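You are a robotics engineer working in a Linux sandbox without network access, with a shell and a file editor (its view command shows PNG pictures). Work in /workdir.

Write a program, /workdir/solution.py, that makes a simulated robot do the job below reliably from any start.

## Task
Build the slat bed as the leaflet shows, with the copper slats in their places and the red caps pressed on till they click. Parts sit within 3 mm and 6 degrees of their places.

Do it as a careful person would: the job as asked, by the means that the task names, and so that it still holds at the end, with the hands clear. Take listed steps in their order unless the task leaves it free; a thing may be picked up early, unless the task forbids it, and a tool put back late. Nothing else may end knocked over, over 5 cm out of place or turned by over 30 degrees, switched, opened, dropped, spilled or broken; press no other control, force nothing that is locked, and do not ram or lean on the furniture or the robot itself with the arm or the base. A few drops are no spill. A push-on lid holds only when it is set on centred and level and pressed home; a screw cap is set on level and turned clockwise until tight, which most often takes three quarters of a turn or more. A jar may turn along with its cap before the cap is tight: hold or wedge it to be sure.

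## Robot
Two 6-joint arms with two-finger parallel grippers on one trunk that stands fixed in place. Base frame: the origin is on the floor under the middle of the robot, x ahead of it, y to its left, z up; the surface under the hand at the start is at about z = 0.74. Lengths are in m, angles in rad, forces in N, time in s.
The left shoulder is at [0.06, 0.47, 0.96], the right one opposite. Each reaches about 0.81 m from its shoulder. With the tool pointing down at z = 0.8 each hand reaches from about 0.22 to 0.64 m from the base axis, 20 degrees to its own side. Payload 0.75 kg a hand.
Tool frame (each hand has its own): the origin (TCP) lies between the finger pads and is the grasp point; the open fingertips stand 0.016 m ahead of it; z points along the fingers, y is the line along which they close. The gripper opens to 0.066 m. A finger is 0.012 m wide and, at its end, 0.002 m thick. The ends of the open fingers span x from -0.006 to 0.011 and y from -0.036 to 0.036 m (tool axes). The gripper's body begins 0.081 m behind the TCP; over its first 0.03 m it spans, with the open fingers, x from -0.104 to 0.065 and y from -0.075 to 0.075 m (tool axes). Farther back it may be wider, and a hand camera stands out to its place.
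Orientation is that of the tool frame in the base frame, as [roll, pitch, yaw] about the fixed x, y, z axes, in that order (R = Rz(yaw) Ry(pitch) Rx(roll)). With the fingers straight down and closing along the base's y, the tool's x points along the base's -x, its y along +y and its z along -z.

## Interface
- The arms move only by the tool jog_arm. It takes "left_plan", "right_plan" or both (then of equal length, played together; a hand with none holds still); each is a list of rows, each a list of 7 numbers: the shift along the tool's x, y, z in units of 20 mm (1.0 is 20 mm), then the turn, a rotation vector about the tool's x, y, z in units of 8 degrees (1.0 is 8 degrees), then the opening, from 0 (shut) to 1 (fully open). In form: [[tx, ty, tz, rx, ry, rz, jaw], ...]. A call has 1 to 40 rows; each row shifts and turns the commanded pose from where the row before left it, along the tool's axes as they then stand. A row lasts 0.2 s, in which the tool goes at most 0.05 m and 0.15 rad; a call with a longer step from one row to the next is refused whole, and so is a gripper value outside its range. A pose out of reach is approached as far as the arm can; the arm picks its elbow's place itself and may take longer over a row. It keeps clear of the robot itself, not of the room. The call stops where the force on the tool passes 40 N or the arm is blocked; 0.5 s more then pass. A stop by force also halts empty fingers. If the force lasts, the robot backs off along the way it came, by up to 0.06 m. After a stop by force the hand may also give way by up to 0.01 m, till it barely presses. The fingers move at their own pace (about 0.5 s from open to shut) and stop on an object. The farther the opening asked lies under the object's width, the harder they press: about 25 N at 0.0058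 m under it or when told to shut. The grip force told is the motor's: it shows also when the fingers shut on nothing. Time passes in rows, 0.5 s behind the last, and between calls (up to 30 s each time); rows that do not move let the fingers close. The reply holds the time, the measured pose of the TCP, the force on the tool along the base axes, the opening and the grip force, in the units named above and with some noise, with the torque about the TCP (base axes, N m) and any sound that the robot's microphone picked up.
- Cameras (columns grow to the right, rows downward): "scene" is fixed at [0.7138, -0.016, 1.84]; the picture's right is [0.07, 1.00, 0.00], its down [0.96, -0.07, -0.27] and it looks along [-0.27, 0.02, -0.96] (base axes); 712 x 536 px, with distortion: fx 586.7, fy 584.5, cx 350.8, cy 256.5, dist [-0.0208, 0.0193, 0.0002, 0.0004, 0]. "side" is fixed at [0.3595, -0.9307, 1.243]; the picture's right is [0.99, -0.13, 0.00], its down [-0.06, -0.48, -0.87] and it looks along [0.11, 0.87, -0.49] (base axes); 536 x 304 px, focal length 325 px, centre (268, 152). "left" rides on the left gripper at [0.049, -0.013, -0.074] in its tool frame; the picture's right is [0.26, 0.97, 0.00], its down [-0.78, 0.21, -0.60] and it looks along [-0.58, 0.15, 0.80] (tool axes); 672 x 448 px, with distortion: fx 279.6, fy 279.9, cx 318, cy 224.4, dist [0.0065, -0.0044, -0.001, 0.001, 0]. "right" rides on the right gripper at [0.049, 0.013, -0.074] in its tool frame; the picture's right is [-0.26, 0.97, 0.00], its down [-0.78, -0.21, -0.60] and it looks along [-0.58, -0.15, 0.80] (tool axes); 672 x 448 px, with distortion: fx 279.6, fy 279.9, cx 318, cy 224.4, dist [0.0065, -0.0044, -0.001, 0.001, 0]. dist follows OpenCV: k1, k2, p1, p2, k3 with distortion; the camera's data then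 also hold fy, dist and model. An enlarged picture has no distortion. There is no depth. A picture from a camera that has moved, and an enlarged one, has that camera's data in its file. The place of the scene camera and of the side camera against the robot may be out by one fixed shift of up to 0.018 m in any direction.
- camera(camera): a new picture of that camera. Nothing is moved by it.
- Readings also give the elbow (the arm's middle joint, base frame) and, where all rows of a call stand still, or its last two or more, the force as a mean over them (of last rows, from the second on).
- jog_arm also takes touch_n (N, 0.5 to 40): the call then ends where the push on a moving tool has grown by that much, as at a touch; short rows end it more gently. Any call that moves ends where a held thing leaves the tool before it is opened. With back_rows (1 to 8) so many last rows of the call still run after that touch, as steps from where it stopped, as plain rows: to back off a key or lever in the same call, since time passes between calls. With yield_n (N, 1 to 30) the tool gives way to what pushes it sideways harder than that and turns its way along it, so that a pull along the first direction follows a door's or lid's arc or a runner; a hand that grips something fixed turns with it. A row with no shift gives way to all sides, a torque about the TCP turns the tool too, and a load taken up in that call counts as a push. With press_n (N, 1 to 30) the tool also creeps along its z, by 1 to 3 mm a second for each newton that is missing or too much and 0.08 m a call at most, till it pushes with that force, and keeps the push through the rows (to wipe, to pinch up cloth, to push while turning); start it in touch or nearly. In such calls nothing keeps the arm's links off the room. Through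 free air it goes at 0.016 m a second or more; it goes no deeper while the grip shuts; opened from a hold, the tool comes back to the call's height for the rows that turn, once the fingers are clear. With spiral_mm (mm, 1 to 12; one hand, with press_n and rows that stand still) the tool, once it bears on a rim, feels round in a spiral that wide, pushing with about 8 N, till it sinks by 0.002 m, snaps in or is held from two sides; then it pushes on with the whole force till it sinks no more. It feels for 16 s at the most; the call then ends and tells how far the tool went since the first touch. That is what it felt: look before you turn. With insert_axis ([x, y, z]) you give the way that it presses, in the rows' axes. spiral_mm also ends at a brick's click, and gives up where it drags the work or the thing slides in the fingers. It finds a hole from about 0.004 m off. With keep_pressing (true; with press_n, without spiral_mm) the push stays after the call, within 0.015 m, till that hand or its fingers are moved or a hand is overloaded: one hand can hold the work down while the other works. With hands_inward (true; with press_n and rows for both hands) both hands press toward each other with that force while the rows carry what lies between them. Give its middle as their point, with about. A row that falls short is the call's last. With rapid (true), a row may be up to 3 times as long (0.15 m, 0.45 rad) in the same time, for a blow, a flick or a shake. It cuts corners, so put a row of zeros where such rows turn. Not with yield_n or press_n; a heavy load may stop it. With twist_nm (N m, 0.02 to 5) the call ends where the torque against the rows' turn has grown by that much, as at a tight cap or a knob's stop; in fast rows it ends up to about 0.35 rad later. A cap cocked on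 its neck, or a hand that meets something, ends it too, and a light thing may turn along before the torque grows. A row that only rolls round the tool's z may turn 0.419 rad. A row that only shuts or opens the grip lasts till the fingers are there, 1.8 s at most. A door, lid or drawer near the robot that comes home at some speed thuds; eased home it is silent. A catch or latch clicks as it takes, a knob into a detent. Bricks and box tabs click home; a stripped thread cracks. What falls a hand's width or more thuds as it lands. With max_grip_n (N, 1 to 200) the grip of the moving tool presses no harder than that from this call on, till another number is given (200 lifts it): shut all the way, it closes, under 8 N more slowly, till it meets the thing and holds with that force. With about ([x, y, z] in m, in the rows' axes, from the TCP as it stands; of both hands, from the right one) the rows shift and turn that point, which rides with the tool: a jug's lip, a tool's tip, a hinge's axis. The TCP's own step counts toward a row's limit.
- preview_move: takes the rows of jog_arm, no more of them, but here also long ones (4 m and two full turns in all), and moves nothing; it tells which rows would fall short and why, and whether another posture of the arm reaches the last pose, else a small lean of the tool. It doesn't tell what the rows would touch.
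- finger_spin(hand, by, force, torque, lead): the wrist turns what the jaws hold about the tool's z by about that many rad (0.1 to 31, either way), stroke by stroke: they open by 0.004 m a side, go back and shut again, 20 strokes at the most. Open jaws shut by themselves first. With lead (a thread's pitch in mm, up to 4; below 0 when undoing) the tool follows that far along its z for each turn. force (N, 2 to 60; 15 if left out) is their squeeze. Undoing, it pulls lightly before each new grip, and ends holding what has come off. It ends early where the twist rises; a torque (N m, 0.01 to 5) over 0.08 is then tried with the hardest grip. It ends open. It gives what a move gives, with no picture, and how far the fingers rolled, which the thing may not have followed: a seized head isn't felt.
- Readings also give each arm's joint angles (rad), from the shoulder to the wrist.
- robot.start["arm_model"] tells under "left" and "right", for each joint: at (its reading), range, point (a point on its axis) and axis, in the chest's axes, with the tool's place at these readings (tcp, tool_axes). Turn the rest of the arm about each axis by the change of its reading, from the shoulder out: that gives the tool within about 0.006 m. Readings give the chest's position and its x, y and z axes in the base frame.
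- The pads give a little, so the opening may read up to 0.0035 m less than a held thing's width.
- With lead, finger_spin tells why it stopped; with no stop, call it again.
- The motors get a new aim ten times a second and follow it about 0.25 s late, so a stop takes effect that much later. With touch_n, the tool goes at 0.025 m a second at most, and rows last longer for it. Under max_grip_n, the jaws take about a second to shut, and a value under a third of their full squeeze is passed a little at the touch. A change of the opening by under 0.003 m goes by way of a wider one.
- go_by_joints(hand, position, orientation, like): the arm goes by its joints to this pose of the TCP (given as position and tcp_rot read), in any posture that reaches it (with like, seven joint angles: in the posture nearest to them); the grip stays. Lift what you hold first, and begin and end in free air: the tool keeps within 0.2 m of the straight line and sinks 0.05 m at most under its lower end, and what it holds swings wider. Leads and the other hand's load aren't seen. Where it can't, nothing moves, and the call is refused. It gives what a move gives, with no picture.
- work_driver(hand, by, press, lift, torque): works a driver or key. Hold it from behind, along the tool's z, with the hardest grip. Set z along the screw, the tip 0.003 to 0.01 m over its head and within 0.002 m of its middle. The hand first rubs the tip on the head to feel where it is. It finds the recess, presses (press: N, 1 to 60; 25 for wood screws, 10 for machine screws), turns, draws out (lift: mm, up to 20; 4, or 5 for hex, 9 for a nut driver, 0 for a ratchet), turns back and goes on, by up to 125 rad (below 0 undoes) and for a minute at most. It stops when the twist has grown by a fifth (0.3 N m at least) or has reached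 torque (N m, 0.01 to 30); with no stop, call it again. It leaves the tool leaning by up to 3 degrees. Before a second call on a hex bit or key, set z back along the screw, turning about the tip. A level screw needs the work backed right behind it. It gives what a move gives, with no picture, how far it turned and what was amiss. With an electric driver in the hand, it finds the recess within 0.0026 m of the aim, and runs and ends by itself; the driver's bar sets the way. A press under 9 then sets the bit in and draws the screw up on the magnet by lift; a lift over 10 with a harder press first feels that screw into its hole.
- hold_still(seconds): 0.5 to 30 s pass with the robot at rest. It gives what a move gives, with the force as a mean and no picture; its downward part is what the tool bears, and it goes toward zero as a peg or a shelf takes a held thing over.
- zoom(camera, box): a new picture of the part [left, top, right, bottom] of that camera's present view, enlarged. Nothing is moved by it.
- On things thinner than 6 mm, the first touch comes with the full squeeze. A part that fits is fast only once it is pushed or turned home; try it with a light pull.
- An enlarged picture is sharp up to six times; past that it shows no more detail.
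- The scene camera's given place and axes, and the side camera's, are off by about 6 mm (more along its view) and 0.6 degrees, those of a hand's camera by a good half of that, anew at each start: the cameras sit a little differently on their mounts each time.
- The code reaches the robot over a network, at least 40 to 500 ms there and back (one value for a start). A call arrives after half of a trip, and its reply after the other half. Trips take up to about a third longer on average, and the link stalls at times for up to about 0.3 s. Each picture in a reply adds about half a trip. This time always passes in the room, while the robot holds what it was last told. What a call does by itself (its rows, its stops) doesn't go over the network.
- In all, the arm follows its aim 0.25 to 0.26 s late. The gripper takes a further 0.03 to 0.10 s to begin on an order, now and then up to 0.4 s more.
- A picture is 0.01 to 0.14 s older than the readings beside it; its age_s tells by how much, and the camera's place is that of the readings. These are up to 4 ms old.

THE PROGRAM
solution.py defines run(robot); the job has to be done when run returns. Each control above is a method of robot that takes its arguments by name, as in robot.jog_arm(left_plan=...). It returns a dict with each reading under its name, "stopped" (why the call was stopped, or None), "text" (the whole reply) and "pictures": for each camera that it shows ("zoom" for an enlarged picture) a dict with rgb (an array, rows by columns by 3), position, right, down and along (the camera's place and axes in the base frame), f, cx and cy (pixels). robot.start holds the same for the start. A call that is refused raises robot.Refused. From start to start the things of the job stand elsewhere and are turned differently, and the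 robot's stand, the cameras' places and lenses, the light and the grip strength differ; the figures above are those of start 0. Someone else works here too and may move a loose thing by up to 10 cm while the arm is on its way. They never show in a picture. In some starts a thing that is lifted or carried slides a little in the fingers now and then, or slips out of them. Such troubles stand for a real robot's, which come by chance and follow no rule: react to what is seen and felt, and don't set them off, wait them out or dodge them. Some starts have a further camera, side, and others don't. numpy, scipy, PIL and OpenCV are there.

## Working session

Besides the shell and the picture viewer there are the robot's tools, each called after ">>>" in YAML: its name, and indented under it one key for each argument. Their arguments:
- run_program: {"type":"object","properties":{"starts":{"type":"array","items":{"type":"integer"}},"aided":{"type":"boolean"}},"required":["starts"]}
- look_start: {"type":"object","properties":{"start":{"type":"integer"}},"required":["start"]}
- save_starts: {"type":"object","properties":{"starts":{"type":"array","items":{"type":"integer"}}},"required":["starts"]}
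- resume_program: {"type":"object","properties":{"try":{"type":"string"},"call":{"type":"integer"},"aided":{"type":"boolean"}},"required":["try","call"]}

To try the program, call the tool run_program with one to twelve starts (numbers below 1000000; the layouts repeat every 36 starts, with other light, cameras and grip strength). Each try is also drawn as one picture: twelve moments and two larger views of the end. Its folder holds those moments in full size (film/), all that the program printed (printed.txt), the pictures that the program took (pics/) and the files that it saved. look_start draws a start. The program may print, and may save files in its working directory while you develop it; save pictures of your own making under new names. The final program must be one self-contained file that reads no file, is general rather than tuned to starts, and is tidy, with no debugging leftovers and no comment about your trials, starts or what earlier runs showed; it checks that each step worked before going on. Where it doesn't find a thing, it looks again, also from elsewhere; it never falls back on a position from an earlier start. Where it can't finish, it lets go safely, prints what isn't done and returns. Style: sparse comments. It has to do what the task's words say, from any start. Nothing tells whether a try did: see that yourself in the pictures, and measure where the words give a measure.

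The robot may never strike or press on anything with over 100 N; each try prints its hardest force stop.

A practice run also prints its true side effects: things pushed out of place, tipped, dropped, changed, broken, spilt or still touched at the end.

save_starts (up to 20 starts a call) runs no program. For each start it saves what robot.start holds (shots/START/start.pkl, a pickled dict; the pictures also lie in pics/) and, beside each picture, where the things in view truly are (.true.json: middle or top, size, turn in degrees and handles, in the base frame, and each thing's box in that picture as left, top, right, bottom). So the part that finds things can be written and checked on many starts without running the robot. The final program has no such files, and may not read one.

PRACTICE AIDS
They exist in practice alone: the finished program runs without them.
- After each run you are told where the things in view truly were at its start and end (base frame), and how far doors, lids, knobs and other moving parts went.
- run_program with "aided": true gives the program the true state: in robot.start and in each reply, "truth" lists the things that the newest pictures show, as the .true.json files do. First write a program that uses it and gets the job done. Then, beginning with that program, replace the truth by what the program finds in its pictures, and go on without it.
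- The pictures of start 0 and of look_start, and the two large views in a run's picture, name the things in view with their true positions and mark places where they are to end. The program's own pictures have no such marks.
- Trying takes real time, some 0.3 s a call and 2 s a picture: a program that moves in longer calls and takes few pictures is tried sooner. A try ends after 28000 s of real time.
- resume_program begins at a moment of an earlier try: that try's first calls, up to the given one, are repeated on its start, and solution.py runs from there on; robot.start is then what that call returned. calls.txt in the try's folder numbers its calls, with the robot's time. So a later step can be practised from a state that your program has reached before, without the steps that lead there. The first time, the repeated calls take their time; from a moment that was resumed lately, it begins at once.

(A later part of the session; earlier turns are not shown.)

```bash
cd /workdir; sed -n 420,752p src/e_job.py
```

```text
    def sits(self, part, step):
        """Whether a part lies in a step's seat. Nothing guides the pan, so its middle is held to a closer limit."""
        offsets = min((self.offsets(part, step.seat @ flat(0, 0, 0, yaw)) for yaw in (0, np.pi)), key=np.linalg.norm)
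        centred = step.kind is not PAN or np.linalg.norm(offsets.mean(0)) < (1.4 + 0.15 * sum(self.tried.values())) * MM
        return centred and abs(offsets).max() < 2.5 * MM and all(arm.held is not part for arm in self.arms)

    def check_hold(self, arm, part):
        """A part that lay loose may have been pushed along its length just before the fingers shut on it."""
        self.watch(self.other(arm), part, part.T[:3, 1])
        views = [self.shoot(camera, self.around(part, 0.1)) for camera in (self.other(arm), None)]
        for view in views:
            self.match(view, [self.frame])
        if self.align(part, views):
            arm.pads.loosen(3 * SLIP)
            for view in views:
                self.match(view, [part])
            raise Trouble(f"the {part.name} is held at another place than was meant")

    def insert(self, arm, step, goal):
        """Lowers the held part into its seat; where it catches, lifts it and aims off by what it missed."""
        part, aim = arm.held, np.zeros(6)

        def tool_at(height):
            return self.frame.T @ raised(goal @ twist(aim), height) @ inv(part.T) @ arm.T

        hover, engaged = step.entry + 0.014, max(0, step.entry - step.depth)
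        over = arm.need(arm.drawn_in(tool_at(max(hover, CRUISE - (self.frame.T @ goal)[2, 3]))))
        if part.kind is not CAP and part.homes[0][1] is None:
            self.travel(arm, over)
            self.check_hold(arm, part)
        self.travel(arm, over, [tool_at(hover)])
        self.watch(self.other(arm), part, part.T[:3, 1])
        part.homes.append((goal, self.frame.node))
        for tries in range(8):
            self.inspect(arm, part)
            way = [tool_at(step.entry + 0.004), tool_at(engaged)]
            if tries and step.kind is CAP:      # rubbed round on its pin, a cap finds the way on
                way += [pose(point) @ way[1] for point in circle(0, 0, 0, 3 * MM, 8)] + [tool_at(-3 * MM)]
            self.move(arm, arm.line(*way))
            self.inspect(arm, part)
            offsets, miss = self.offsets(part, goal), untwist(inv(self.frame.T @ goal) @ part.T)
            if offsets[:, 2].max() < engaged + max(0.002, step.depth / 2) \
                    and abs(offsets[:, :2]).max() < (3 if step.entry else 1.6) * MM:
                home = raised(arm.T, -offsets[:, 2].mean() - 1.5 * MM)
                if step.entry:
                    self.move(arm, arm.line(home))
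                if arm.miss(home, [PAD])[1] < 6 * MM or step.kind is CAP:
                    return self.release(arm, self.frame.node)
            miss[0] -= np.clip(miss[4] / np.radians(2), -1, 1) * MM
            aim = np.clip(aim - miss * (0.6, 0.6, 0, 0, 0, 0.5), -spread(4, 1), spread(4, 1))
            self.move(arm, arm.line(raised(arm.T, 0.01), tool_at(hover)))
        raise Trouble(f"the {part.name} does not go in")

    def set_down(self, arm, T):
        part = arm.held
        tool = T @ inv(part.T) @ arm.T
        over = arm.drawn_in(raised(tool, CRUISE - T[2, 3]))
        self.travel(arm, arm.need(over), [raised(tool, 0.01), raised(tool, -2 * MM)])
        if arm.miss(tool, [PAD])[1] > 7 * MM:
            raise Trouble(f"the {part.name} does not get down to the table")
        self.release(arm)
        part.node.reset(self.grounded(part.T) if T[2, 2] > 0.5 else T, ROUGH / 2)

    def put(self, part, T):
        """Sets a part down in a pose, if there is a way."""
        if legs := self.route(part, T):
            self.set_down(self.fetch(part, legs), legs[-1].end.at)
        return bool(legs)

    def stand_up(self, slat):
        """Pinches the end of a slat that leans on its neighbour, which brings it upright over its foot."""
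        foot = flat(*slat.T[:3, 3], yaw_of(slat.T))
        aside = 0.01 * (slat.T[:3, 2] @ foot[:3, 1]) * foot[:3, 1]
        play, obstacles = 2 * np.linalg.norm(aside), self.bodies() + self.bounds
        options = [(hold.cost - room / MM, arm, hold) for arm in self.arms
                   for hold in holds(arm, SLAT_END, pose(aside) @ foot, grips(SLAT_END))
                   for room in (1.5 * MM, 0, -1.5 * MM) if self.has_room(hold, hold.grip.wide + play, obstacles, room)]
        if not options:
            raise Trouble("a fallen slat is out of reach")
        _, arm, hold = min(options, key=lambda o: o[0])
        grip = inv(slat.T) @ hold.tool
        self.poise(arm, slat, grip)
        tool = slat.T @ grip
        self.move(arm, arm.line(backed(tool, 0.045), tool), hold.grip.wide + play)
        for share in (0.5, 1):
            self.move(arm, arm.line(pose(-share * aside) @ tool), hold.grip.wide + (1 - share) * play)
        self.move(arm, [], 0)
        self.move(arm, [], hold.grip.wide)
        slat.node.reset(foot, SETTLE)
        self.part = slat
        self.recover()

    def move_cap(self, cap, spots):
        """Stands a cap on one of the spots, or else lays it there, at best so that a hand can stand it up next."""
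        lying = [(T, T @ flat(0, 0, 0, yaw) @ ON_SIDE) for T in spots[::3] for yaw in np.radians(range(0, 360, 30))]
        handy = (side for T, side in lying if cap.T[2, 2] > -0.8 and self.route(cap, T, side))
        if not any(self.put(cap, T) for T in itertools.chain(spots, handy, (side for _, side in lying))):
            raise Trouble("no place to stand a cap")

    def fallen(self, cap):
        return next((not arm.grip.proper for arm in self.arms if arm.held is cap), cap.T[2, 2] < 0.8)

    def stand_cap(self, cap):
        self.part, handy = cap, flat(0.42, np.copysign(0.28, cap.T[1, 3]), TABLE)
        for _ in range(4):
            self.recover()
            if not self.fallen(cap):
                return
            self.move_cap(cap, sorted(self.free_spots(), key=nearness(handy))[:120:3])
        raise Trouble("a cap does not stand up")

    def relay(self, caps, goal):
        """Stands one of the caps on the table, or on a free pin, from where a hand can take it to the goal."""
        def remoteness(spot):
            return max(np.linalg.norm(arm.shoulder - spot[0][:3, 3]) for arm in self.arms) + 0.06 * bool(spot[1])

        spots = sorted(((T, None) for T in self.free_spots()), key=remoteness)[:30]
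        spots += [(self.frame.T @ step.seat, step) for step in self.todo[1:]
                  if not any(self.sits(cap, step) for cap in self.parts("cap"))]
        for cap, (T, step) in itertools.product(caps, sorted(spots, key=remoteness)):
            if self.route(cap, goal, T, EASY) and (legs := self.route(cap, T)):
                arm, at = self.fetch(cap, legs), legs[0].end.at
                self.insert(arm, step, inv(self.frame.T) @ at) if step else self.set_down(arm, at)
                return True
        return False

    def thumb(self, cap, top):
        """An arm and a pose in which its shut fingertips rest on a cap's top."""
        options = []
        for arm, heading, lean in itertools.product(self.arms, range(0, 360, 20), (0, 10, 20, 30, 40, 48)):
            R = pointing(np.radians(heading), np.radians(lean))
            tool = pose(top - R @ (0.009 if lean else 0.0035, 0, 0.0165), R)
            q = arm.solve(tool, 0.03)
            if q is not None and arm.solve(arm.lookout(tool)) is not None:
                options.append((strain(q) + (lean / 30) ** 2 + 0.3 * abs(q - arm.q).max(), arm, tool))
        for _, arm, tool in sorted(options, key=lambda o: o[0]):
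            if gap(gripper(raised(tool, 0.003), 0), self.bodies(cap) + self.bounds, 0.005) >= 0.005:
                return arm, tool
        raise Trouble("a cap is out of reach")

    def press(self, cap, step):
        """Pushes a cap down with the shut fingertips, harder and harder until it has clicked."""
        arm, tool = self.thumb(cap, carry(self.frame.T @ step.seat, (0, 0, (CAP_TOP - 0.5) * MM)))
        self.travel(arm, arm.need(arm.lookout(tool)), opening=0)
        self.move(arm, arm.line(raised(tool, 0.015), tool))
        easy, drift = arm.aim, np.zeros(3)
        for force in (8, 14, 19, 23, 27, 31):
            J = joint_axes(arm.q, pose(-links(arm.q)[2][:3, 3]))
            drift = drift + 0.7 * (arm.T - tool)[:3, 3] * (1, 1, 0)
            aim = easy - GIVE * J[2] * force - np.linalg.solve(J, np.r_[drift, 0, 0, 0])
            self.send({arm: list(np.linspace(arm.aim, aim, 4)[1:])})
            if cap.clicked and force > 15 or arm.miss(tool, [PAD])[0] > 0.008:
                break
        self.send({arm: list(np.linspace(arm.aim, easy, 4)[1:])})
        self.move(arm, arm.line(raised(tool, 0.02), arm.lookout(tool)))
        self.move(arm, [], FULL_OPENING)
        return arm

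    def fasten(self, cap, step):
        self.part = cap
        for _ in range(3):
            arm = self.press(cap, step)
            cap.node.loosen(spread((0.5, 0.5, 2), (1, 1, 0)))
            self.verify(arm, cap, step)
            if cap.clicked:
                return
        if self.offsets(cap, step.seat)[0, 2] > -0.7 * MM:
            raise Trouble("a cap does not click")

    def verify(self, arm, part, step):
        self.inspect(arm, part)
        if not self.sits(part, step):
            raise Trouble(f"the {part.name} does not sit right")

    def choose(self, step):
        """A loose part for a step and its route. If none has a good one, a part is first passed on."""
        def best(limit=np.inf):
            loose = [arm.held for arm in self.arms if arm.held] or [
                t for t in self.parts(step.name) if t.seat is None and not (t.kind is CAP and t.clicked)]
            loose.sort(key=lambda t: (t is not self.part, nearness(goal)(t.T)))
            return loose, next(((t, legs) for t in loose if (legs := self.route(t, goal, limit=limit))), None)

        for cap in filter(self.fallen, self.parts("cap") if step.kind is CAP else []):
            self.stand_cap(cap)
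        goal = self.frame.T @ step.seat
        loose, choice = best(EASY if step.kind is CAP else np.inf if self.part else 2 * MAKESHIFT)
        if choice is None:
            if step.kind is CAP:
                self.relay(loose, goal)
            elif legs := self.route(loose[0], None):
                self.fetch(loose[0], legs)
            elif leaning := [slat for slat in self.parts("slat") if 0.3 < slat.T[2, 2] < 0.97]:
                self.stand_up(leaning[0])
            _, choice = best()
        if choice is None:
            raise Trouble(f"no way to take a {step.name} to its place")
        return choice

    def fit(self, step):
        part = next((t for t in self.parts(step.name) if t.seat is None and self.sits(t, step)), None)
        if part is None:
            part, legs = self.choose(step)
            goal = inv(self.frame.T) @ legs[-1].end.at
            arm = self.fetch(part, legs)
            self.insert(arm, step, goal)
            self.move(arm, self.rise(arm))
            self.move(arm, [], FULL_OPENING)
            self.verify(arm, part, step)
        if step.kind is CAP:
            self.fasten(part, step)
        part.seat, self.part = step.seat, None

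    # ------------------------------------------------------------ the frame

    def reach_cost(self, centres, yaws, reach):
        """How awkward the remaining steps are with the frame at each of these places."""
        lengthwise = np.c_[np.cos(yaws), np.sin(yaws)]
        crosswise = lengthwise[:, ::-1] * (-1, 1)
        total = 0
        for step in self.todo:
            supply = np.mean([t.T[:3, 3] for t in self.parts(step.name) if t.seat is None], axis=0)
            home = min(self.arms, key=lambda a: np.linalg.norm(a.shoulder - supply))
            spot = centres + step.seat[0, 3] * lengthwise + step.seat[1, 3] * crosswise
            axis = crosswise if step.kind is SLAT else lengthwise
            costs = []
            for arm in self.arms:
                way = spot - arm.shoulder[:2]
                distance = np.linalg.norm(way, axis=1)
                along = distance if step.kind is CAP else abs((way * axis).sum(1))
                spare = reach ** 2 - distance ** 2 + along ** 2
                gain = {"cap": 0.1, "pan": 0.125}.get(step.name, 0.16)
                stretch = np.maximum(0, along - np.sqrt(np.maximum(spare, 0))) / gain
                costs.append(np.where((spare < 0) | (stretch > 1), 30 + 100 * distance, stretch ** 2)
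                             + 0.35 * (arm is not home))
            total = total + np.minimum(*costs)
        return total

    def frame_goal(self):
        """The place for the frame that best trades reach against the way there."""
        here = self.frame.T
        moves = corners(np.arange(-0.2, 0.021, 0.01), np.arange(-0.08, 0.081, 0.01), np.radians(range(-30, 31, 10)))
        moves[abs(moves) < 1e-9] = 0
        centres, yaws = here[:2, 3] + moves[:, :2], yaw_of(here) + moves[:, 2]
        fixed = [t for t in self.things if t.kind is not CAP and self.frame.node not in t.node.lineage()]
        points = np.vstack([carry(t.T, t.shape.skin[::3])[:, :2] for t in fixed])
        points = points[np.linalg.norm(points - here[:2, 3], axis=1) < 0.4]

        def room(move):
            local = (points - here[:2, 3] - move[:2]) @ rot_z(yaw_of(here) + move[2])[:2, :2]
            return (abs(local) - FRAME.high[:2]).max(1).min()

        near_side = centres[:, 0] - np.c_[abs(np.cos(yaws)), abs(np.sin(yaws))] @ FRAME.high[:2]
        effort = 1.5 * moves.any(1) + 10 * np.linalg.norm(moves[:, :2], axis=1) + 5 * abs(moves[:, 2])
        overhang = 30 * np.maximum(0, self.edge - near_side) + 100 * (centres[:, 0] < self.edge + 0.06)
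        cost = self.reach_cost(centres, yaws, 0.585) + effort + overhang
        needed = min(0.015, room(np.zeros(3)) - 2 * MM)
        best = next(i for i in np.argsort(cost) if all(room(moves[i] * share) >= needed for share in (1, 0.66, 0.33)))
        return flat(*centres[best], TABLE, yaws[best]) if moves[best].any() else None

    def sliding_grips(self, goal):
        """Grips on the frame's walls, for both hands if they can, that pull it straight to the goal."""
        here, obstacles = self.frame.T, self.bodies(self.frame, *self.contents(self.frame)) + self.bounds
        pull = (goal - here)[:3, 3] + (-1e-3, 0, 0)
        pull /= np.linalg.norm(pull)
        options = {arm: [] for arm in self.arms}
        for arm, (kind, yaw) in itertools.product(self.arms, ((LONG_WALL, 0), (END_WALL, np.pi / 2))):
            for hold in holds(arm, kind, here @ flat(0, 0, 0, yaw), grips(kind)):
                last = goal @ inv(here) @ hold.tool
                q = arm.solve(last, 0.06)
                above = arm.solve(arm.lookout(hold.tool))
                if q is not None and above is not None and hold.tool[:3, 3] @ pull > here[:3, 3] @ pull - 0.05 \
                        and self.has_room(hold, hold.grip.wide, self.bodies() + self.bounds) \
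                        and gap(gripper(last, 0.03), obstacles, 0.008) >= 0.008:
                    lever = hold.tool[:3, 3] - here[:3, 3]
                    options[arm].append((0.5 * (hold.cost + strain(q)) - 5 * lever @ pull, np.cross(pull, lever)[2],
                                         arm, hold, (above, hold.q, q)))
        teams = [(a[0] + b[0] + ((a[1] + b[1]) / 0.07) ** 2 + (0.15 / (abs(a[1] - b[1]) + 0.02)) ** 2, (a, b))
                 for a, b in itertools.product(*options.values())]
        teams += [(a[0] + (a[1] / 0.03) ** 2 + 12, (a,)) for arm in self.arms for a in options[arm]]
        for _, team in sorted(teams, key=lambda t: t[0]):
            if len(team) == 1 or all(gap(self.arms[0].bodies(a, 0.04), self.arms[1].bodies(b, 0.04)) >= 0.02
                                     for a, b in itertools.product(team[0][-1], team[1][-1])):
                return [(arm, inv(here) @ hold.at, hold.grip) for _, _, arm, hold, _ in team]
        raise Trouble("the frame is out of reach")

    def slide(self, goal):
        team = self.sliding_grips(goal)
        hands, goal = [arm for arm, *_ in team], inv(self.frame.T) @ goal
        for arm, turn, grip in team:
            self.poise(arm, self.frame, turn @ grip.T)
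            arm.busy = True
        for arm, turn, grip in team:
            self.grasp(arm, self.frame, turn, grip)
        goal, targets = self.frame.T @ goal, {arm: arm.T for arm in hands}
        for _ in range(14):
            here = self.frame.T
            left = untwist(inv(here) @ goal)
            size = max(np.linalg.norm(left[:3]), abs(left[5]) * 0.2)
            if size < 0.006 or any(arm.miss(targets[arm], [PAD])[0] > 0.035 for arm in hands):
                break
            shift = here @ twist(left * min(1, 0.025 / size)) @ inv(here)
            before = np.mean([arm.T[:3, 3] for arm in hands], axis=0)
            self.send({arm: arm.lead([arm.need(between(T, shift @ T, share)) for share in eased(5)])
                       for arm, T in targets.items()})
            targets = {arm: shift @ T for arm, T in targets.items()}
            moved = np.mean([arm.T[:3, 3] for arm in hands], axis=0) - before
            self.frame.node.reset(flat(*(here[:2, 3] + moved[:2]), TABLE, yaw_of(here)), ROUGH)
            self.follow(self.frame, self.scene)
            if not any(self.match(self.shoot(arm, self.around(self.frame)), [self.frame]) for arm in [None] + hands):
                break
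        self.send({arm: list(np.linspace(arm.aim, arm.q - trail(arm.q).mean(0), 4)[1:]) for arm in hands})
        for arm, _, grip in team:
            self.move(arm, [], grip.wide)
        for arm in hands:
            self.move(arm, self.rise(arm))
            arm.busy = False
        self.frame.node.loosen(ROCKED)
        for camera in [None] + hands:
            self.match(self.shoot(camera, None if camera else self.around(self.frame)), [self.frame])

    def place_frame(self):
        """Slides the frame to where every place in it can be reached, if it is not there."""
        for _ in range(3):
            goal = self.frame_goal()
            if goal is None:
                return
            swept = [(SWEEP, between(self.frame.T, goal, share)) for share in (0, 0.5, 1, 1.1)]
            for cap in self.parts("cap"):
                if cap.seat is None and gap([cap.body], swept) < 0.02:
                    self.move_cap(cap, sorted(self.free_spots(swept), key=nearness(cap.T))[:40])
            self.slide(goal)
```

>>> run_program:
  starts: [2012,2013,2014,2015,2016,2017,2018,2019,2020,2021,2022,2023]

```text
start 2012: the program ran to its end; ended at 1751 s after 681 calls; force stops 0; side effects: none; picture: runs/045_start2012/film.png
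truly, at the start (base frame, m): slat frame middle [0.52, -0.147, 0.773], turned -91.0 degrees; slag pan middle [0.537, -0.557, 0.755], turned 0.0 degrees; slat comb middle [0.485, -0.367, 0.768], turned 0.0 degrees; slat comb middle [0.485, -0.397, 0.768], turned 0.0 degrees; steel slat middle [0.469, 0.186, 0.769], turned 2.0 degrees; steel slat middle [0.47, 0.16, 0.769], turned 2.0 degrees; copper slat middle [0.465, 0.29, 0.769], turned 2.0 degrees; steel slat middle [0.471, 0.134, 0.769], turned 2.0 degrees; copper slat middle [0.466, 0.264, 0.769], turned 2.0 degrees; copper slat middle [0.467, 0.238, 0.769], turned 2.0 degrees; steel slat middle [0.472, 0.108, 0.769], turned 2.0 degrees; copper slat middle [0.468, 0.212, 0.769], turned 2.0 degrees; steel slat middle [0.473, 0.082, 0.769], turned 2.0 degrees; steel slat middle [0.474, 0.056, 0.769], turned 2.0 degrees; fence middle [0.485, -0.44, 0.763], turned 0.0 degrees; fence middle [0.485, -0.485, 0.763], turned 0.0 degrees
truly, at the end (base frame, m): slat frame middle [0.368, -0.137, 0.773], turned -91.0 degrees; slag pan middle [0.368, -0.136, 0.757], turned 89.0 degrees; slat comb middle [0.315, -0.135, 0.768], turned 89.0 degrees; slat comb middle [0.423, -0.137, 0.768], turned 89.0 degrees; steel slat middle [0.371, -0.019, 0.79], turned -1.0 degrees; steel slat middle [0.371, -0.045, 0.79], turned -1.0 degrees; copper slat middle [0.37, -0.071, 0.79], turned 179.0 degrees; steel slat middle [0.368, -0.097, 0.79], turned -1.0 degrees; copper slat middle [0.368, -0.123, 0.79], turned 179.0 degrees; copper slat middle [0.368, -0.149, 0.79], turned -1.0 degrees; steel slat middle [0.367, -0.175, 0.79], turned -1.0 degrees; copper slat middle [0.368, -0.201, 0.79], turned 179.0 degrees; steel slat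 middle [0.367, -0.227, 0.79], turned -2.0 degrees; steel slat middle [0.365, -0.253, 0.79], turned -1.0 degrees; fence middle [0.293, -0.134, 0.808], turned 89.0 degrees; fence middle [0.445, -0.138, 0.808], turned 89.0 degrees
The slat bed is built.

start 2013: the program ran to its end; ended at 1337 s after 643 calls; force stops 0; side effects: none; picture: runs/045_start2013/film.png
truly, at the start (base frame, m): slat frame middle [0.518, -0.019, 0.773], turned 15.0 degrees; slag pan middle [0.542, -0.447, 0.755], turned -1.0 degrees; slat comb middle [0.492, -0.257, 0.768], turned -1.0 degrees; slat comb middle [0.491, -0.287, 0.768], turned -1.0 degrees; steel slat middle [0.529, 0.288, 0.769], turned -8.0 degrees; steel slat middle [0.525, 0.262, 0.769], turned -8.0 degrees; copper slat middle [0.544, 0.39, 0.769], turned -8.0 degrees; steel slat middle [0.521, 0.236, 0.769], turned -8.0 degrees; copper slat middle [0.54, 0.365, 0.769], turned -8.0 degrees; copper slat middle [0.536, 0.339, 0.769], turned -8.0 degrees; steel slat middle [0.517, 0.21, 0.769], turned -8.0 degrees; copper slat middle [0.532, 0.313, 0.769], turned -8.0 degrees; steel slat middle [0.513, 0.185, 0.769], turned -8.0 degrees; steel slat middle [0.51, 0.159, 0.769], turned -8.0 degrees; fence middle [0.571, -0.566, 0.758], turned 10.0 degrees; fence middle [0.491, -0.375, 0.763], turned -1.0 degrees
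truly, at the end (base frame, m): slat frame middle [0.418, -0.018, 0.773], turned 15.0 degrees; slag pan middle [0.417, -0.019, 0.757], turned 15.0 degrees; slat comb middle [0.403, 0.034, 0.768], turned 15.0 degrees; slat comb middle [0.432, -0.07, 0.768], turned 15.0 degrees; steel slat middle [0.53, 0.014, 0.79], turned -75.0 degrees; steel slat middle [0.505, 0.007, 0.79], turned -75.0 degrees; copper slat middle [0.48, 0.0, 0.79], turned 105.0 degrees; steel slat middle [0.455, -0.007, 0.79], turned -75.0 degrees; copper slat middle [0.43, -0.015, 0.79], turned -75.0 degrees; copper slat middle [0.405, -0.022, 0.79], turned -75.0 degrees; steel slat middle [0.38, -0.028, 0.79], turned -75.0 degrees; copper slat middle [0.355, -0.035, 0.79], turned -75.0 degrees; steel slat middle [0.33, -0.043, 0.79], turned -75.0 degrees; steel slat middle [0.305, -0.05, 0.79], turned -75.0 degrees; fence middle [0.438, -0.091, 0.808], turned 15.0 degrees; fence middle [0.397, 0.055, 0.808], turned -165.0 degrees
The slat bed is built.

start 2014: the program ran to its end; ended at 1713 s after 694 calls; force stops 0; side effects: none; picture: runs/045_start2014/film.png
truly, at the start (base frame, m): slat frame middle [0.613, -0.103, 0.773], turned -90.0 degrees; slag pan middle [0.649, -0.499, 0.755], turned -2.0 degrees; slat comb middle [0.604, -0.308, 0.768], turned -2.0 degrees; slat comb middle [0.603, -0.338, 0.768], turned -2.0 degrees; steel slat middle [0.593, 0.236, 0.769], turned 0.0 degrees; steel slat middle [0.593, 0.21, 0.769], turned 0.0 degrees; copper slat middle [0.593, 0.34, 0.769], turned 0.0 degrees; steel slat middle [0.593, 0.184, 0.769], turned 0.0 degrees; copper slat middle [0.593, 0.314, 0.769], turned 0.0 degrees; copper slat middle [0.593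, 0.288, 0.769], turned 0.0 degrees; steel slat middle [0.593, 0.158, 0.769], turned 0.0 degrees; copper slat middle [0.593, 0.262, 0.769], turned 0.0 degrees; steel slat middle [0.593, 0.132, 0.769], turned 0.0 degrees; steel slat middle [0.593, 0.106, 0.769], turned 0.0 degrees; fence middle [0.601, -0.381, 0.763], turned -2.0 degrees; fence middle [0.6, -0.426, 0.763], turned -2.0 degrees
truly, at the end (base frame, m): slat frame middle [0.452, -0.083, 0.773], turned -90.0 degrees; slag pan middle [0.452, -0.082, 0.757], turned 90.0 degrees; slat comb middle [0.399, -0.082, 0.768], turned 90.0 degrees; slat comb middle [0.507, -0.083, 0.768], turned 90.0 degrees; steel slat middle [0.452, 0.034, 0.79], turned -1.0 degrees; steel slat middle [0.452, 0.008, 0.79], turned 0.0 degrees; copper slat middle [0.452, -0.018, 0.79], turned 0.0 degrees; steel slat middle [0.452, -0.044, 0.79], turned 0.0 degrees; copper slat middle [0.452, -0.07, 0.79], turned 180.0 degrees; copper slat middle [0.452, -0.096, 0.79], turned 180.0 degrees; steel slat middle [0.453, -0.121, 0.79], turned 180.0 degrees; copper slat middle [0.452, -0.147, 0.79], turned 179.0 degrees; steel slat middle [0.452, -0.173, 0.79], turned 180.0 degrees; steel slat middle [0.451, -0.2, 0.79], turned 180.0 degrees; fence middle [0.377, -0.082, 0.808], turned 90.0 degrees; fence middle [0.529, -0.083, 0.808], turned 90.0 degrees
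The slat bed is built.

start 2015: the program ran to its end; ended at 1719 s after 680 calls; force stops 0; side effects: none; picture: runs/045_start2015/film.png
truly, at the start (base frame, m): slat frame middle [0.542, -0.111, 0.773], turned -171.0 degrees; slag pan middle [0.587, -0.557, 0.755], turned 0.0 degrees; slat comb middle [0.535, -0.367, 0.768], turned 0.0 degrees; slat comb middle [0.535, -0.397, 0.768], turned 0.0 degrees; steel slat middle [0.455, 0.18, 0.769], turned 5.0 degrees; steel slat middle [0.457, 0.154, 0.769], turned 5.0 degrees; copper slat middle [0.447, 0.283, 0.769], turned 5.0 degrees; steel slat middle [0.459, 0.128, 0.769], turned 5.0 degrees; copper slat middle [0.449, 0.258, 0.769], turned 5.0 degrees; copper slat middle [0.451, 0.232, 0.769], turned 5.0 degrees; steel slat middle [0.461, 0.102, 0.769], turned 5.0 degrees; copper slat middle [0.453, 0.206, 0.769], turned 5.0 degrees; steel slat middle [0.463, 0.076, 0.769], turned 5.0 degrees; steel slat middle [0.465, 0.05, 0.769], turned 5.0 degrees; fence middle [0.535, -0.44, 0.763], turned 0.0 degrees; fence middle [0.496, -0.676, 0.758], turned -10.0 degrees
truly, at the end (base frame, m): slat frame middle [0.474, -0.194, 0.773], turned -172.0 degrees; slag pan middle [0.473, -0.194, 0.757], turned 8.0 degrees; slat comb middle [0.467, -0.14, 0.768], turned 8.0 degrees; slat comb middle [0.482, -0.247, 0.768], turned 8.0 degrees; steel slat middle [0.591, -0.178, 0.79], turned 98.0 degrees; steel slat middle [0.565, -0.182, 0.79], turned -82.0 degrees; copper slat middle [0.539, -0.185, 0.79], turned 99.0 degrees; steel slat middle [0.513, -0.188, 0.79], turned -82.0 degrees; copper slat middle [0.487, -0.193, 0.79], turned 98.0 degrees; copper slat middle [0.462,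 -0.197, 0.79], turned 98.0 degrees; steel slat middle [0.436, -0.199, 0.79], turned 98.0 degrees; copper slat middle [0.41, -0.204, 0.79], turned 98.0 degrees; steel slat middle [0.385, -0.206, 0.79], turned 98.0 degrees; steel slat middle [0.359, -0.21, 0.79], turned -82.0 degrees; fence middle [0.464, -0.118, 0.808], turned 8.0 degrees; fence middle [0.486, -0.269, 0.808], turned 8.0 degrees
Stopped: no way to take a cap to its place. Not in place: cap.

start 2016: the program ran to its end; ended at 1792 s after 831 calls; force stops 0; side effects: none; picture: runs/045_start2016/film.png
truly, at the start (base frame, m): slat frame middle [0.448, -0.006, 0.773], turned -144.0 degrees; slag pan middle [0.537, -0.407, 0.755], turned 0.0 degrees; slat comb middle [0.485, -0.217, 0.768], turned 0.0 degrees; slat comb middle [0.485, -0.247, 0.768], turned 0.0 degrees; steel slat middle [0.477, 0.333, 0.769], turned -1.0 degrees; steel slat middle [0.477, 0.307, 0.769], turned -1.0 degrees; copper slat middle [0.479, 0.437, 0.769], turned -1.0 degrees; steel slat middle [0.476, 0.281, 0.769], turned -1.0 degrees; copper slat middle [0.479, 0.411, 0.769], turned -1.0 degrees; copper slat middle [0.478, 0.385, 0.769], turned -1.0 degrees; steel slat middle [0.476, 0.255, 0.769], turned -1.0 degrees; copper slat middle [0.478, 0.359, 0.769], turned -1.0 degrees; steel slat middle [0.476, 0.229, 0.769], turned -1.0 degrees; steel slat middle [0.475, 0.203, 0.769], turned -1.0 degrees; fence middle [0.485, -0.29, 0.763], turned 0.0 degrees; fence middle [0.485, -0.335, 0.763], turned 0.0 degrees
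truly, at the end (base frame, m): slat frame middle [0.432, 0.007, 0.773], turned -142.0 degrees; slag pan middle [0.432, 0.007, 0.757], turned 38.0 degrees; slat comb middle [0.398, 0.049, 0.768], turned 38.0 degrees; slat comb middle [0.466, -0.035, 0.768], turned 38.0 degrees; steel slat middle [0.524, 0.079, 0.79], turned -51.0 degrees; steel slat middle [0.503, 0.064, 0.79], turned -52.0 degrees; copper slat middle [0.483, 0.046, 0.79], turned -52.0 degrees; steel slat middle [0.462, 0.031, 0.79], turned -52.0 degrees; copper slat middle [0.442, 0.015, 0.79], turned -52.0 degrees; copper slat middle [0.422, -0.002, 0.79], turned -52.0 degrees; steel slat middle [0.401, -0.017, 0.79], turned -52.0 degrees; copper slat middle [0.381, -0.034, 0.79], turned -52.0 degrees; steel slat middle [0.36, -0.049, 0.79], turned -52.0 degrees; steel slat middle [0.34, -0.065, 0.79], turned -51.0 degrees; fence middle [0.385, 0.066, 0.808], turned 39.0 degrees; fence middle [0.48, -0.052, 0.808], turned 39.0 degrees
The slat bed is built.

start 2017: the program ran to its end; ended at 1820 s after 698 calls; force stops 0; side effects: none; picture: runs/045_start2017/film.png
truly, at the start (base frame, m): slat frame middle [0.596, -0.053, 0.773], turned -87.0 degrees; slag pan middle [0.637, -0.457, 0.755], turned 0.0 degrees; slat comb middle [0.585, -0.267, 0.768], turned 0.0 degrees; slat comb middle [0.585, -0.297, 0.768], turned 0.0 degrees; steel slat middle [0.551, 0.284, 0.769], turned 3.0 degrees; steel slat middle [0.553, 0.259, 0.769], turned 3.0 degrees; copper slat middle [0.545, 0.388, 0.769], turned 3.0 degrees; steel slat middle [0.554, 0.233, 0.769], turned 3.0 degrees; copper slat middle [0.547, 0.362, 0.769], turned 3.0 degrees; copper slat middle [0.548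, 0.336, 0.769], turned 3.0 degrees; steel slat middle [0.556, 0.207, 0.769], turned 3.0 degrees; copper slat middle [0.55, 0.31, 0.769], turned 3.0 degrees; steel slat middle [0.557, 0.181, 0.769], turned 3.0 degrees; steel slat middle [0.558, 0.155, 0.769], turned 3.0 degrees; fence middle [0.585, -0.34, 0.763], turned 0.0 degrees; fence middle [0.585, -0.385, 0.763], turned 0.0 degrees
truly, at the end (base frame, m): slat frame middle [0.465, -0.063, 0.773], turned -87.0 degrees; slag pan middle [0.466, -0.063, 0.757], turned 93.0 degrees; slat comb middle [0.52, -0.061, 0.768], turned 93.0 degrees; slat comb middle [0.412, -0.066, 0.768], turned 93.0 degrees; steel slat middle [0.473, -0.18, 0.79], turned -177.0 degrees; steel slat middle [0.47, -0.154, 0.79], turned -178.0 degrees; copper slat middle [0.469, -0.128, 0.79], turned 3.0 degrees; steel slat middle [0.467, -0.102, 0.79], turned -177.0 degrees; copper slat middle [0.467, -0.076, 0.79], turned 3.0 degrees; copper slat middle [0.464, -0.05, 0.79], turned 3.0 degrees; steel slat middle [0.462, -0.024, 0.79], turned 3.0 degrees; copper slat middle [0.461, 0.002, 0.79], turned 3.0 degrees; steel slat middle [0.46, 0.027, 0.79], turned 3.0 degrees; steel slat middle [0.458, 0.053, 0.79], turned 3.0 degrees; fence middle [0.542, -0.059, 0.808], turned 93.0 degrees; fence middle [0.39, -0.067, 0.808], turned 93.0 degrees
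The slat bed is built.

start 2018: the program ran to its end; ended at 1412 s after 650 calls; force stops 0; side effects: none; picture: runs/045_start2018/film.png
truly, at the start (base frame, m): slat frame middle [0.506, -0.059, 0.773], turned 1.0 degrees; slag pan middle [0.57, -0.442, 0.755], turned 1.0 degrees; slat comb middle [0.514, -0.253, 0.768], turned 1.0 degrees; slat comb middle [0.514, -0.283, 0.768], turned 1.0 degrees; steel slat middle [0.515, 0.273, 0.769], turned 2.0 degrees; steel slat middle [0.515, 0.247, 0.769], turned 2.0 degrees; copper slat middle [0.511, 0.377, 0.769], turned 2.0 degrees; steel slat middle [0.516, 0.221, 0.769], turned 2.0 degrees; copper slat middle [0.512, 0.351, 0.769], turned 2.0 degrees; copper slat middle [0.513, 0.325, 0.769], turned 2.0 degrees; steel slat middle [0.517, 0.195, 0.769], turned 2.0 degrees; copper slat middle [0.514, 0.299, 0.769], turned 2.0 degrees; steel slat middle [0.518, 0.169, 0.769], turned 2.0 degrees; steel slat middle [0.519, 0.143, 0.769], turned 2.0 degrees; fence middle [0.515, -0.326, 0.763], turned 1.0 degrees; fence middle [0.516, -0.371, 0.763], turned 1.0 degrees
truly, at the end (base frame, m): slat frame middle [0.427, 0.008, 0.773], turned 4.0 degrees; slag pan middle [0.428, 0.008, 0.757], turned 4.0 degrees; slat comb middle [0.423, 0.062, 0.768], turned 4.0 degrees; slat comb middle [0.431, -0.047, 0.768], turned 4.0 degrees; steel slat middle [0.544, 0.018, 0.79], turned -86.0 degrees; steel slat middle [0.518, 0.015, 0.79], turned -86.0 degrees; copper slat middle [0.492, 0.013, 0.79], turned 94.0 degrees; steel slat middle [0.466, 0.012, 0.79], turned 94.0 degrees; copper slat middle [0.44, 0.009, 0.79], turned -86.0 degrees; copper slat middle [0.414, 0.007, 0.79],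 turned -86.0 degrees; steel slat middle [0.388, 0.005, 0.79], turned -86.0 degrees; copper slat middle [0.362, 0.002, 0.79], turned -86.0 degrees; steel slat middle [0.336, 0.0, 0.79], turned -86.0 degrees; steel slat middle [0.31, -0.001, 0.79], turned -86.0 degrees; fence middle [0.421, 0.083, 0.808], turned 4.0 degrees; fence middle [0.434, -0.068, 0.808], turned 4.0 degrees
The slat bed is built.

start 2019: the program ran to its end; ended at 1405 s after 636 calls; force stops 0; side effects: none; picture: runs/045_start2019/film.png
truly, at the start (base frame, m): slat frame middle [0.482, -0.073, 0.773], turned -174.0 degrees; slag pan middle [0.538, -0.503, 0.755], turned 1.0 degrees; slat comb middle [0.484, -0.313, 0.768], turned 1.0 degrees; slat comb middle [0.485, -0.343, 0.768], turned 1.0 degrees; steel slat middle [0.501, 0.227, 0.769], turned 3.0 degrees; steel slat middle [0.502, 0.201, 0.769], turned 3.0 degrees; copper slat middle [0.495, 0.331, 0.769], turned 3.0 degrees; steel slat middle [0.503, 0.175, 0.769], turned 3.0 degrees; copper slat middle [0.496, 0.305, 0.769], turned 3.0 degrees; copper slat middle [0.498, 0.279, 0.769], turned 3.0 degrees; steel slat middle [0.505, 0.149, 0.769], turned 3.0 degrees; copper slat middle [0.499, 0.253, 0.769], turned 3.0 degrees; steel slat middle [0.506, 0.123, 0.769], turned 3.0 degrees; steel slat middle [0.508, 0.097, 0.769], turned 3.0 degrees; fence middle [0.485, -0.386, 0.763], turned 1.0 degrees; fence middle [0.486, -0.431, 0.763], turned 1.0 degrees
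truly, at the end (base frame, m): slat frame middle [0.401, -0.041, 0.773], turned -174.0 degrees; slag pan middle [0.401, -0.041, 0.757], turned 6.0 degrees; slat comb middle [0.395, 0.013, 0.768], turned 6.0 degrees; slat comb middle [0.407, -0.094, 0.768], turned 6.0 degrees; steel slat middle [0.518, -0.027, 0.79], turned -84.0 degrees; steel slat middle [0.492, -0.03, 0.79], turned -84.0 degrees; copper slat middle [0.466, -0.033, 0.79], turned 96.0 degrees; steel slat middle [0.44, -0.036, 0.79], turned -84.0 degrees; copper slat middle [0.414, -0.038, 0.79], turned -84.0 degrees; copper slat middle [0.388, -0.041, 0.79], turned -84.0 degrees; steel slat middle [0.363, -0.045, 0.79], turned -84.0 degrees; copper slat middle [0.337, -0.047, 0.79], turned -83.0 degrees; steel slat middle [0.311, -0.051, 0.79], turned -84.0 degrees; steel slat middle [0.286, -0.054, 0.79], turned -83.0 degrees; fence middle [0.392, 0.035, 0.808], turned -174.0 degrees; fence middle [0.41, -0.116, 0.808], turned 6.0 degrees
The slat bed is built.

start 2020: the program ran to its end; ended at 1598 s after 671 calls; force stops 0; side effects: none; picture: runs/045_start2020/film.png
truly, at the start (base frame, m): slat frame middle [0.563, 0.027, 0.773], turned 170.0 degrees; slag pan middle [0.66, -0.342, 0.755], turned 12.0 degrees; slat comb middle [0.571, -0.166, 0.768], turned 12.0 degrees; slat comb middle [0.577, -0.195, 0.768], turned 12.0 degrees; steel slat middle [0.569, 0.388, 0.769], turned -19.0 degrees; steel slat middle [0.56, 0.363, 0.769], turned -19.0 degrees; copper slat middle [0.602, 0.487, 0.769], turned -19.0 degrees; steel slat middle [0.552, 0.339, 0.769], turned -19.0 degrees; copper slat middle [0.593, 0.462, 0.769], turned -19.0 degrees; copper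 slat middle [0.585, 0.437, 0.769], turned -19.0 degrees; steel slat middle [0.544, 0.314, 0.769], turned -19.0 degrees; copper slat middle [0.577, 0.413, 0.769], turned -19.0 degrees; steel slat middle [0.536, 0.289, 0.769], turned -19.0 degrees; steel slat middle [0.527, 0.265, 0.769], turned -19.0 degrees; fence middle [0.585, -0.237, 0.763], turned 12.0 degrees; fence middle [0.594, -0.281, 0.763], turned 12.0 degrees
truly, at the end (base frame, m): slat frame middle [0.43, 0.025, 0.771], turned 180.0 degrees; slag pan middle [0.431, 0.025, 0.755], turned 0.0 degrees; slat comb middle [0.431, 0.078, 0.767], turned 180.0 degrees; slat comb middle [0.43, -0.03, 0.766], turned 0.0 degrees; steel slat middle [0.547, 0.026, 0.79], turned -90.0 degrees; steel slat middle [0.521, 0.026, 0.79], turned -90.0 degrees; copper slat middle [0.495, 0.026, 0.789], turned -91.0 degrees; steel slat middle [0.469, 0.025, 0.789], turned -90.0 degrees; copper slat middle [0.443, 0.025, 0.788], turned -90.0 degrees; copper slat middle [0.417, 0.025, 0.788], turned -90.0 degrees; steel slat middle [0.391, 0.026, 0.787], turned -90.0 degrees; copper slat middle [0.365, 0.024, 0.787], turned -90.0 degrees; steel slat middle [0.339, 0.025, 0.786], turned -90.0 degrees; steel slat middle [0.313, 0.026, 0.786], turned -90.0 degrees; fence middle [0.429, 0.101, 0.806], turned -180.0 degrees; fence middle [0.43, -0.051, 0.806], turned 0.0 degrees
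The slat bed is built.

start 2021: the program ran to its end; ended at 1594 s after 696 calls; force stops 0; side effects: none; picture: runs/045_start2021/film.png
truly, at the start (base frame, m): slat frame middle [0.512, 0.001, 0.773], turned 85.0 degrees; slag pan middle [0.487, -0.407, 0.755], turned 0.0 degrees; slat comb middle [0.435, -0.217, 0.768], turned 0.0 degrees; slat comb middle [0.435, -0.247, 0.768], turned 0.0 degrees; steel slat middle [0.467, 0.335, 0.769], turned -2.0 degrees; steel slat middle [0.466, 0.309, 0.769], turned -2.0 degrees; copper slat middle [0.47, 0.439, 0.769], turned -2.0 degrees; steel slat middle [0.465, 0.283, 0.769], turned -2.0 degrees; copper slat middle [0.469, 0.413, 0.769], turned -2.0 degrees; copper slat middle [0.468, 0.387, 0.769], turned -2.0 degrees; steel slat middle [0.464, 0.257, 0.769], turned -2.0 degrees; copper slat middle [0.467, 0.361, 0.769], turned -2.0 degrees; steel slat middle [0.463, 0.231, 0.769], turned -2.0 degrees; steel slat middle [0.463, 0.205, 0.769], turned -2.0 degrees; fence middle [0.435, -0.29, 0.763], turned 0.0 degrees; fence middle [0.435, -0.335, 0.763], turned 0.0 degrees
truly, at the end (base frame, m): slat frame middle [0.352, 0.022, 0.773], turned 85.0 degrees; slag pan middle [0.353, 0.021, 0.757], turned 85.0 degrees; slat comb middle [0.299, 0.026, 0.768], turned 85.0 degrees; slat comb middle [0.407, 0.016, 0.768], turned 85.0 degrees; steel slat middle [0.362, 0.138, 0.79], turned -5.0 degrees; steel slat middle [0.361, 0.111, 0.79], turned -5.0 degrees; copper slat middle [0.359, 0.085, 0.79], turned -5.0 degrees; steel slat middle [0.356, 0.059, 0.79], turned -5.0 degrees; copper slat middle [0.353, 0.034, 0.79], turned -5.0 degrees; copper slat middle [0.351, 0.008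, 0.79], turned -5.0 degrees; steel slat middle [0.349, -0.018, 0.79], turned -5.0 degrees; copper slat middle [0.346, -0.044, 0.79], turned -5.0 degrees; steel slat middle [0.343, -0.069, 0.79], turned -5.0 degrees; steel slat middle [0.341, -0.096, 0.79], turned 175.0 degrees; fence middle [0.277, 0.028, 0.808], turned 85.0 degrees; fence middle [0.429, 0.015, 0.808], turned -95.0 degrees
The slat bed is built.

start 2022: the program ran to its end; ended at 1390 s after 678 calls; force stops 0; side effects: none; picture: runs/045_start2022/film.png
truly, at the start (base frame, m): slat frame middle [0.547, 0.045, 0.773], turned -142.0 degrees; slag pan middle [0.637, -0.357, 0.755], turned 0.0 degrees; slat comb middle [0.585, -0.167, 0.768], turned 0.0 degrees; slat comb middle [0.585, -0.197, 0.768], turned 0.0 degrees; steel slat middle [0.588, 0.379, 0.769], turned 0.0 degrees; steel slat middle [0.588, 0.353, 0.769], turned 0.0 degrees; copper slat middle [0.587, 0.483, 0.769], turned 0.0 degrees; steel slat middle [0.588, 0.327, 0.769], turned 0.0 degrees; copper slat middle [0.587, 0.457, 0.769], turned 0.0 degrees; copper slat middle [0.588, 0.431, 0.769], turned 0.0 degrees; steel slat middle [0.589, 0.301, 0.769], turned 0.0 degrees; copper slat middle [0.588, 0.405, 0.769], turned 0.0 degrees; steel slat middle [0.589, 0.275, 0.769], turned 0.0 degrees; steel slat middle [0.589, 0.249, 0.769], turned 0.0 degrees; fence middle [0.585, -0.24, 0.763], turned 0.0 degrees; fence middle [0.585, -0.285, 0.763], turned 0.0 degrees
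truly, at the end (base frame, m): slat frame middle [0.458, 0.044, 0.773], turned -142.0 degrees; slag pan middle [0.457, 0.044, 0.757], turned 38.0 degrees; slat comb middle [0.424, 0.086, 0.768], turned 38.0 degrees; slat comb middle [0.491, 0.001, 0.768], turned 38.0 degrees; steel slat middle [0.55, 0.116, 0.79], turned -52.0 degrees; steel slat middle [0.529, 0.1, 0.79], turned -52.0 degrees; copper slat middle [0.509, 0.083, 0.79], turned -52.0 degrees; steel slat middle [0.489, 0.068, 0.79], turned -52.0 degrees; copper slat middle [0.468, 0.051, 0.79], turned -52.0 degrees; copper slat middle [0.448, 0.035, 0.79], turned -52.0 degrees; steel slat middle [0.427, 0.02, 0.79], turned -52.0 degrees; copper slat middle [0.406, 0.004, 0.79], turned -52.0 degrees; steel slat middle [0.387, -0.013, 0.79], turned -52.0 degrees; steel slat middle [0.365, -0.028, 0.79], turned -52.0 degrees; fence middle [0.411, 0.103, 0.808], turned 38.0 degrees; fence middle [0.505, -0.016, 0.808], turned 38.0 degrees
The slat bed is built.

start 2023: the program ran to its end; ended at 1470 s after 692 calls; force stops 0; side effects: none; picture: runs/045_start2023/film.png
truly, at the start (base frame, m): slat frame middle [0.571, -0.015, 0.773], turned 162.0 degrees; slag pan middle [0.645, -0.4, 0.755], turned 1.0 degrees; slat comb middle [0.59, -0.211, 0.768], turned 1.0 degrees; slat comb middle [0.591, -0.241, 0.768], turned 1.0 degrees; steel slat middle [0.577, 0.339, 0.769], turned 0.0 degrees; steel slat middle [0.577, 0.313, 0.769], turned 0.0 degrees; copper slat middle [0.578, 0.443, 0.769], turned 0.0 degrees; steel slat middle [0.577, 0.287, 0.769], turned 0.0 degrees; copper slat middle [0.578, 0.417, 0.769], turned 0.0 degrees; copper slat middle [0.578, 0.391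, 0.769], turned 0.0 degrees; steel slat middle [0.577, 0.261, 0.769], turned 0.0 degrees; copper slat middle [0.577, 0.365, 0.769], turned 0.0 degrees; steel slat middle [0.577, 0.235, 0.769], turned 0.0 degrees; steel slat middle [0.577, 0.209, 0.769], turned 0.0 degrees; fence middle [0.591, -0.284, 0.763], turned 1.0 degrees; fence middle [0.592, -0.329, 0.763], turned 1.0 degrees
truly, at the end (base frame, m): slat frame middle [0.429, 0.023, 0.771], turned -180.0 degrees; slag pan middle [0.429, 0.024, 0.755], turned 0.0 degrees; slat comb middle [0.428, 0.078, 0.766], turned -180.0 degrees; slat comb middle [0.428, -0.03, 0.766], turned 0.0 degrees; steel slat middle [0.545, 0.025, 0.79], turned -90.0 degrees; steel slat middle [0.519, 0.024, 0.79], turned -90.0 degrees; copper slat middle [0.493, 0.023, 0.789], turned -90.0 degrees; steel slat middle [0.467, 0.023, 0.789], turned -90.0 degrees; copper slat middle [0.441, 0.023, 0.788], turned -90.0 degrees; copper slat middle [0.415, 0.024, 0.788], turned -90.0 degrees; steel slat middle [0.389, 0.024, 0.787], turned -90.0 degrees; copper slat middle [0.363, 0.022, 0.787], turned -90.0 degrees; steel slat middle [0.337, 0.023, 0.786], turned -90.0 degrees; steel slat middle [0.311, 0.024, 0.786], turned -90.0 degrees; fence middle [0.428, 0.099, 0.806], turned -180.0 degrees; fence middle [0.428, -0.052, 0.806], turned 0.0 degrees
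The slat bed is built.
```

```bash
cd /workdir; tail -120 runs/045_start2015/calls.txt | awk '{printf "%s %s %s | ", $1,$2,$4} END {print ""}'; ls runs/045_start2015/pics | tail -60 | grep png | tr '\n' ' '
```

```text
561 1268.9 jog_arm | 562 1270.6 jog_arm | 563 1272.3 jog_arm | 564 1274.0 jog_arm | 565 1277.1 jog_arm | 566 1279.0 jog_arm | 567 1279.1 zoom | 568 1279.6 camera | 569 1286.5 jog_arm | 570 1286.7 camera | 571 1290.8 jog_arm | 572 1292.5 jog_arm | 573 1299.6 jog_arm | 574 1300.8 hold_still | 575 1301.0 zoom | 576 1302.5 hold_still | 577 1302.7 camera | 578 1305.3 jog_arm | 579 1306.5 hold_still | 580 1306.6 zoom | 581 1308.2 hold_still | 582 1308.4 camera | 583 1310.0 jog_arm | 584 1311.7 jog_arm | 585 1314.6 jog_arm | 586 1316.4 jog_arm | 587 1316.6 zoom | 588 1317.1 camera | 589 1320.6 jog_arm | 590 1323.5 jog_arm | 591 1325.2 jog_arm | 592 1326.9 jog_arm | 593 1328.6 jog_arm | 594 1330.3 jog_arm | 595 1333.3 jog_arm | 596 1335.2 jog_arm | 597 1335.4 zoom | 598 1335.9 camera | 599 1341.3 jog_arm | 600 1341.5 camera | 601 1345.6 jog_arm | 602 1347.3 jog_arm | 603 1354.0 jog_arm | 604 1357.2 jog_arm | 605 1358.4 hold_still | 606 1358.6 zoom | 607 1360.1 hold_still | 608 1360.3 camera | 609 1363.2 jog_arm | 610 1364.4 hold_still | 611 1364.6 zoom | 612 1366.2 hold_still | 613 1366.4 camera | 614 1368.0 jog_arm | 615 1369.5 jog_arm | 616 1372.2 jog_arm | 617 1373.9 jog_arm | 618 1374.1 zoom | 619 1374.6 camera | 620 1377.8 jog_arm | 621 1380.7 jog_arm | 622 1382.3 jog_arm | 623 1384.0 jog_arm | 624 1385.7 jog_arm | 625 1387.4 jog_arm | 626 1390.5 jog_arm | 627 1392.4 jog_arm | 628 1392.6 zoom | 629 1393.1 camera | 630 1398.8 jog_arm | 631 1399.0 camera | 632 1403.2 jog_arm | 633 1404.8 jog_arm | 634 1406.5 jog_arm | 635 1415.3 jog_arm | 636 1417.0 jog_arm |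 637 1420.5 jog_arm | 638 1429.8 jog_arm | 639 1430.0 zoom | 640 1430.7 camera | 641 1431.0 zoom | 642 1439.3 jog_arm | 643 1439.5 camera | 644 1439.8 zoom | 645 1478.0 jog_arm | 646 1478.2 zoom | 647 1478.8 camera | 648 1479.1 zoom | 649 1487.4 jog_arm | 650 1487.6 camera | 651 1488.0 zoom | 652 1526.2 jog_arm | 653 1526.4 zoom | 654 1527.0 camera | 655 1527.4 zoom | 656 1535.7 jog_arm | 657 1535.9 camera | 658 1536.1 zoom | 659 1574.3 jog_arm | 660 1574.5 zoom | 661 1575.1 camera | 662 1575.4 zoom | 663 1583.7 jog_arm | 664 1583.9 camera | 665 1584.2 zoom | 666 1622.3 jog_arm | 667 1622.5 zoom | 668 1623.2 camera | 669 1623.5 zoom | 670 1631.8 jog_arm | 671 1632.0 camera | 672 1632.2 zoom | 673 1670.4 jog_arm | 674 1670.6 zoom | 675 1671.2 camera | 676 1671.6 zoom | 677 1679.8 jog_arm | 678 1680.0 camera | 679 1680.3 zoom | 680 1718.5 jog_arm | 
694_zoom.png 695_scene.png 696_zoom.png 698_left.png 699_zoom.png 701_zoom.png 702_scene.png 703_zoom.png 705_left.png 706_zoom.png 708_zoom.png 709_scene.png 710_zoom.png 712_left.png 713_zoom.png 715_zoom.png 716_scene.png 717_zoom.png 719_left.png 720_zoom.png 722_zoom.png 723_scene.png 724_zoom.png 726_left.png 727_zoom.png 729_zoom.png 730_scene.png 731_zoom.png 733_left.png 734_zoom.png 
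```

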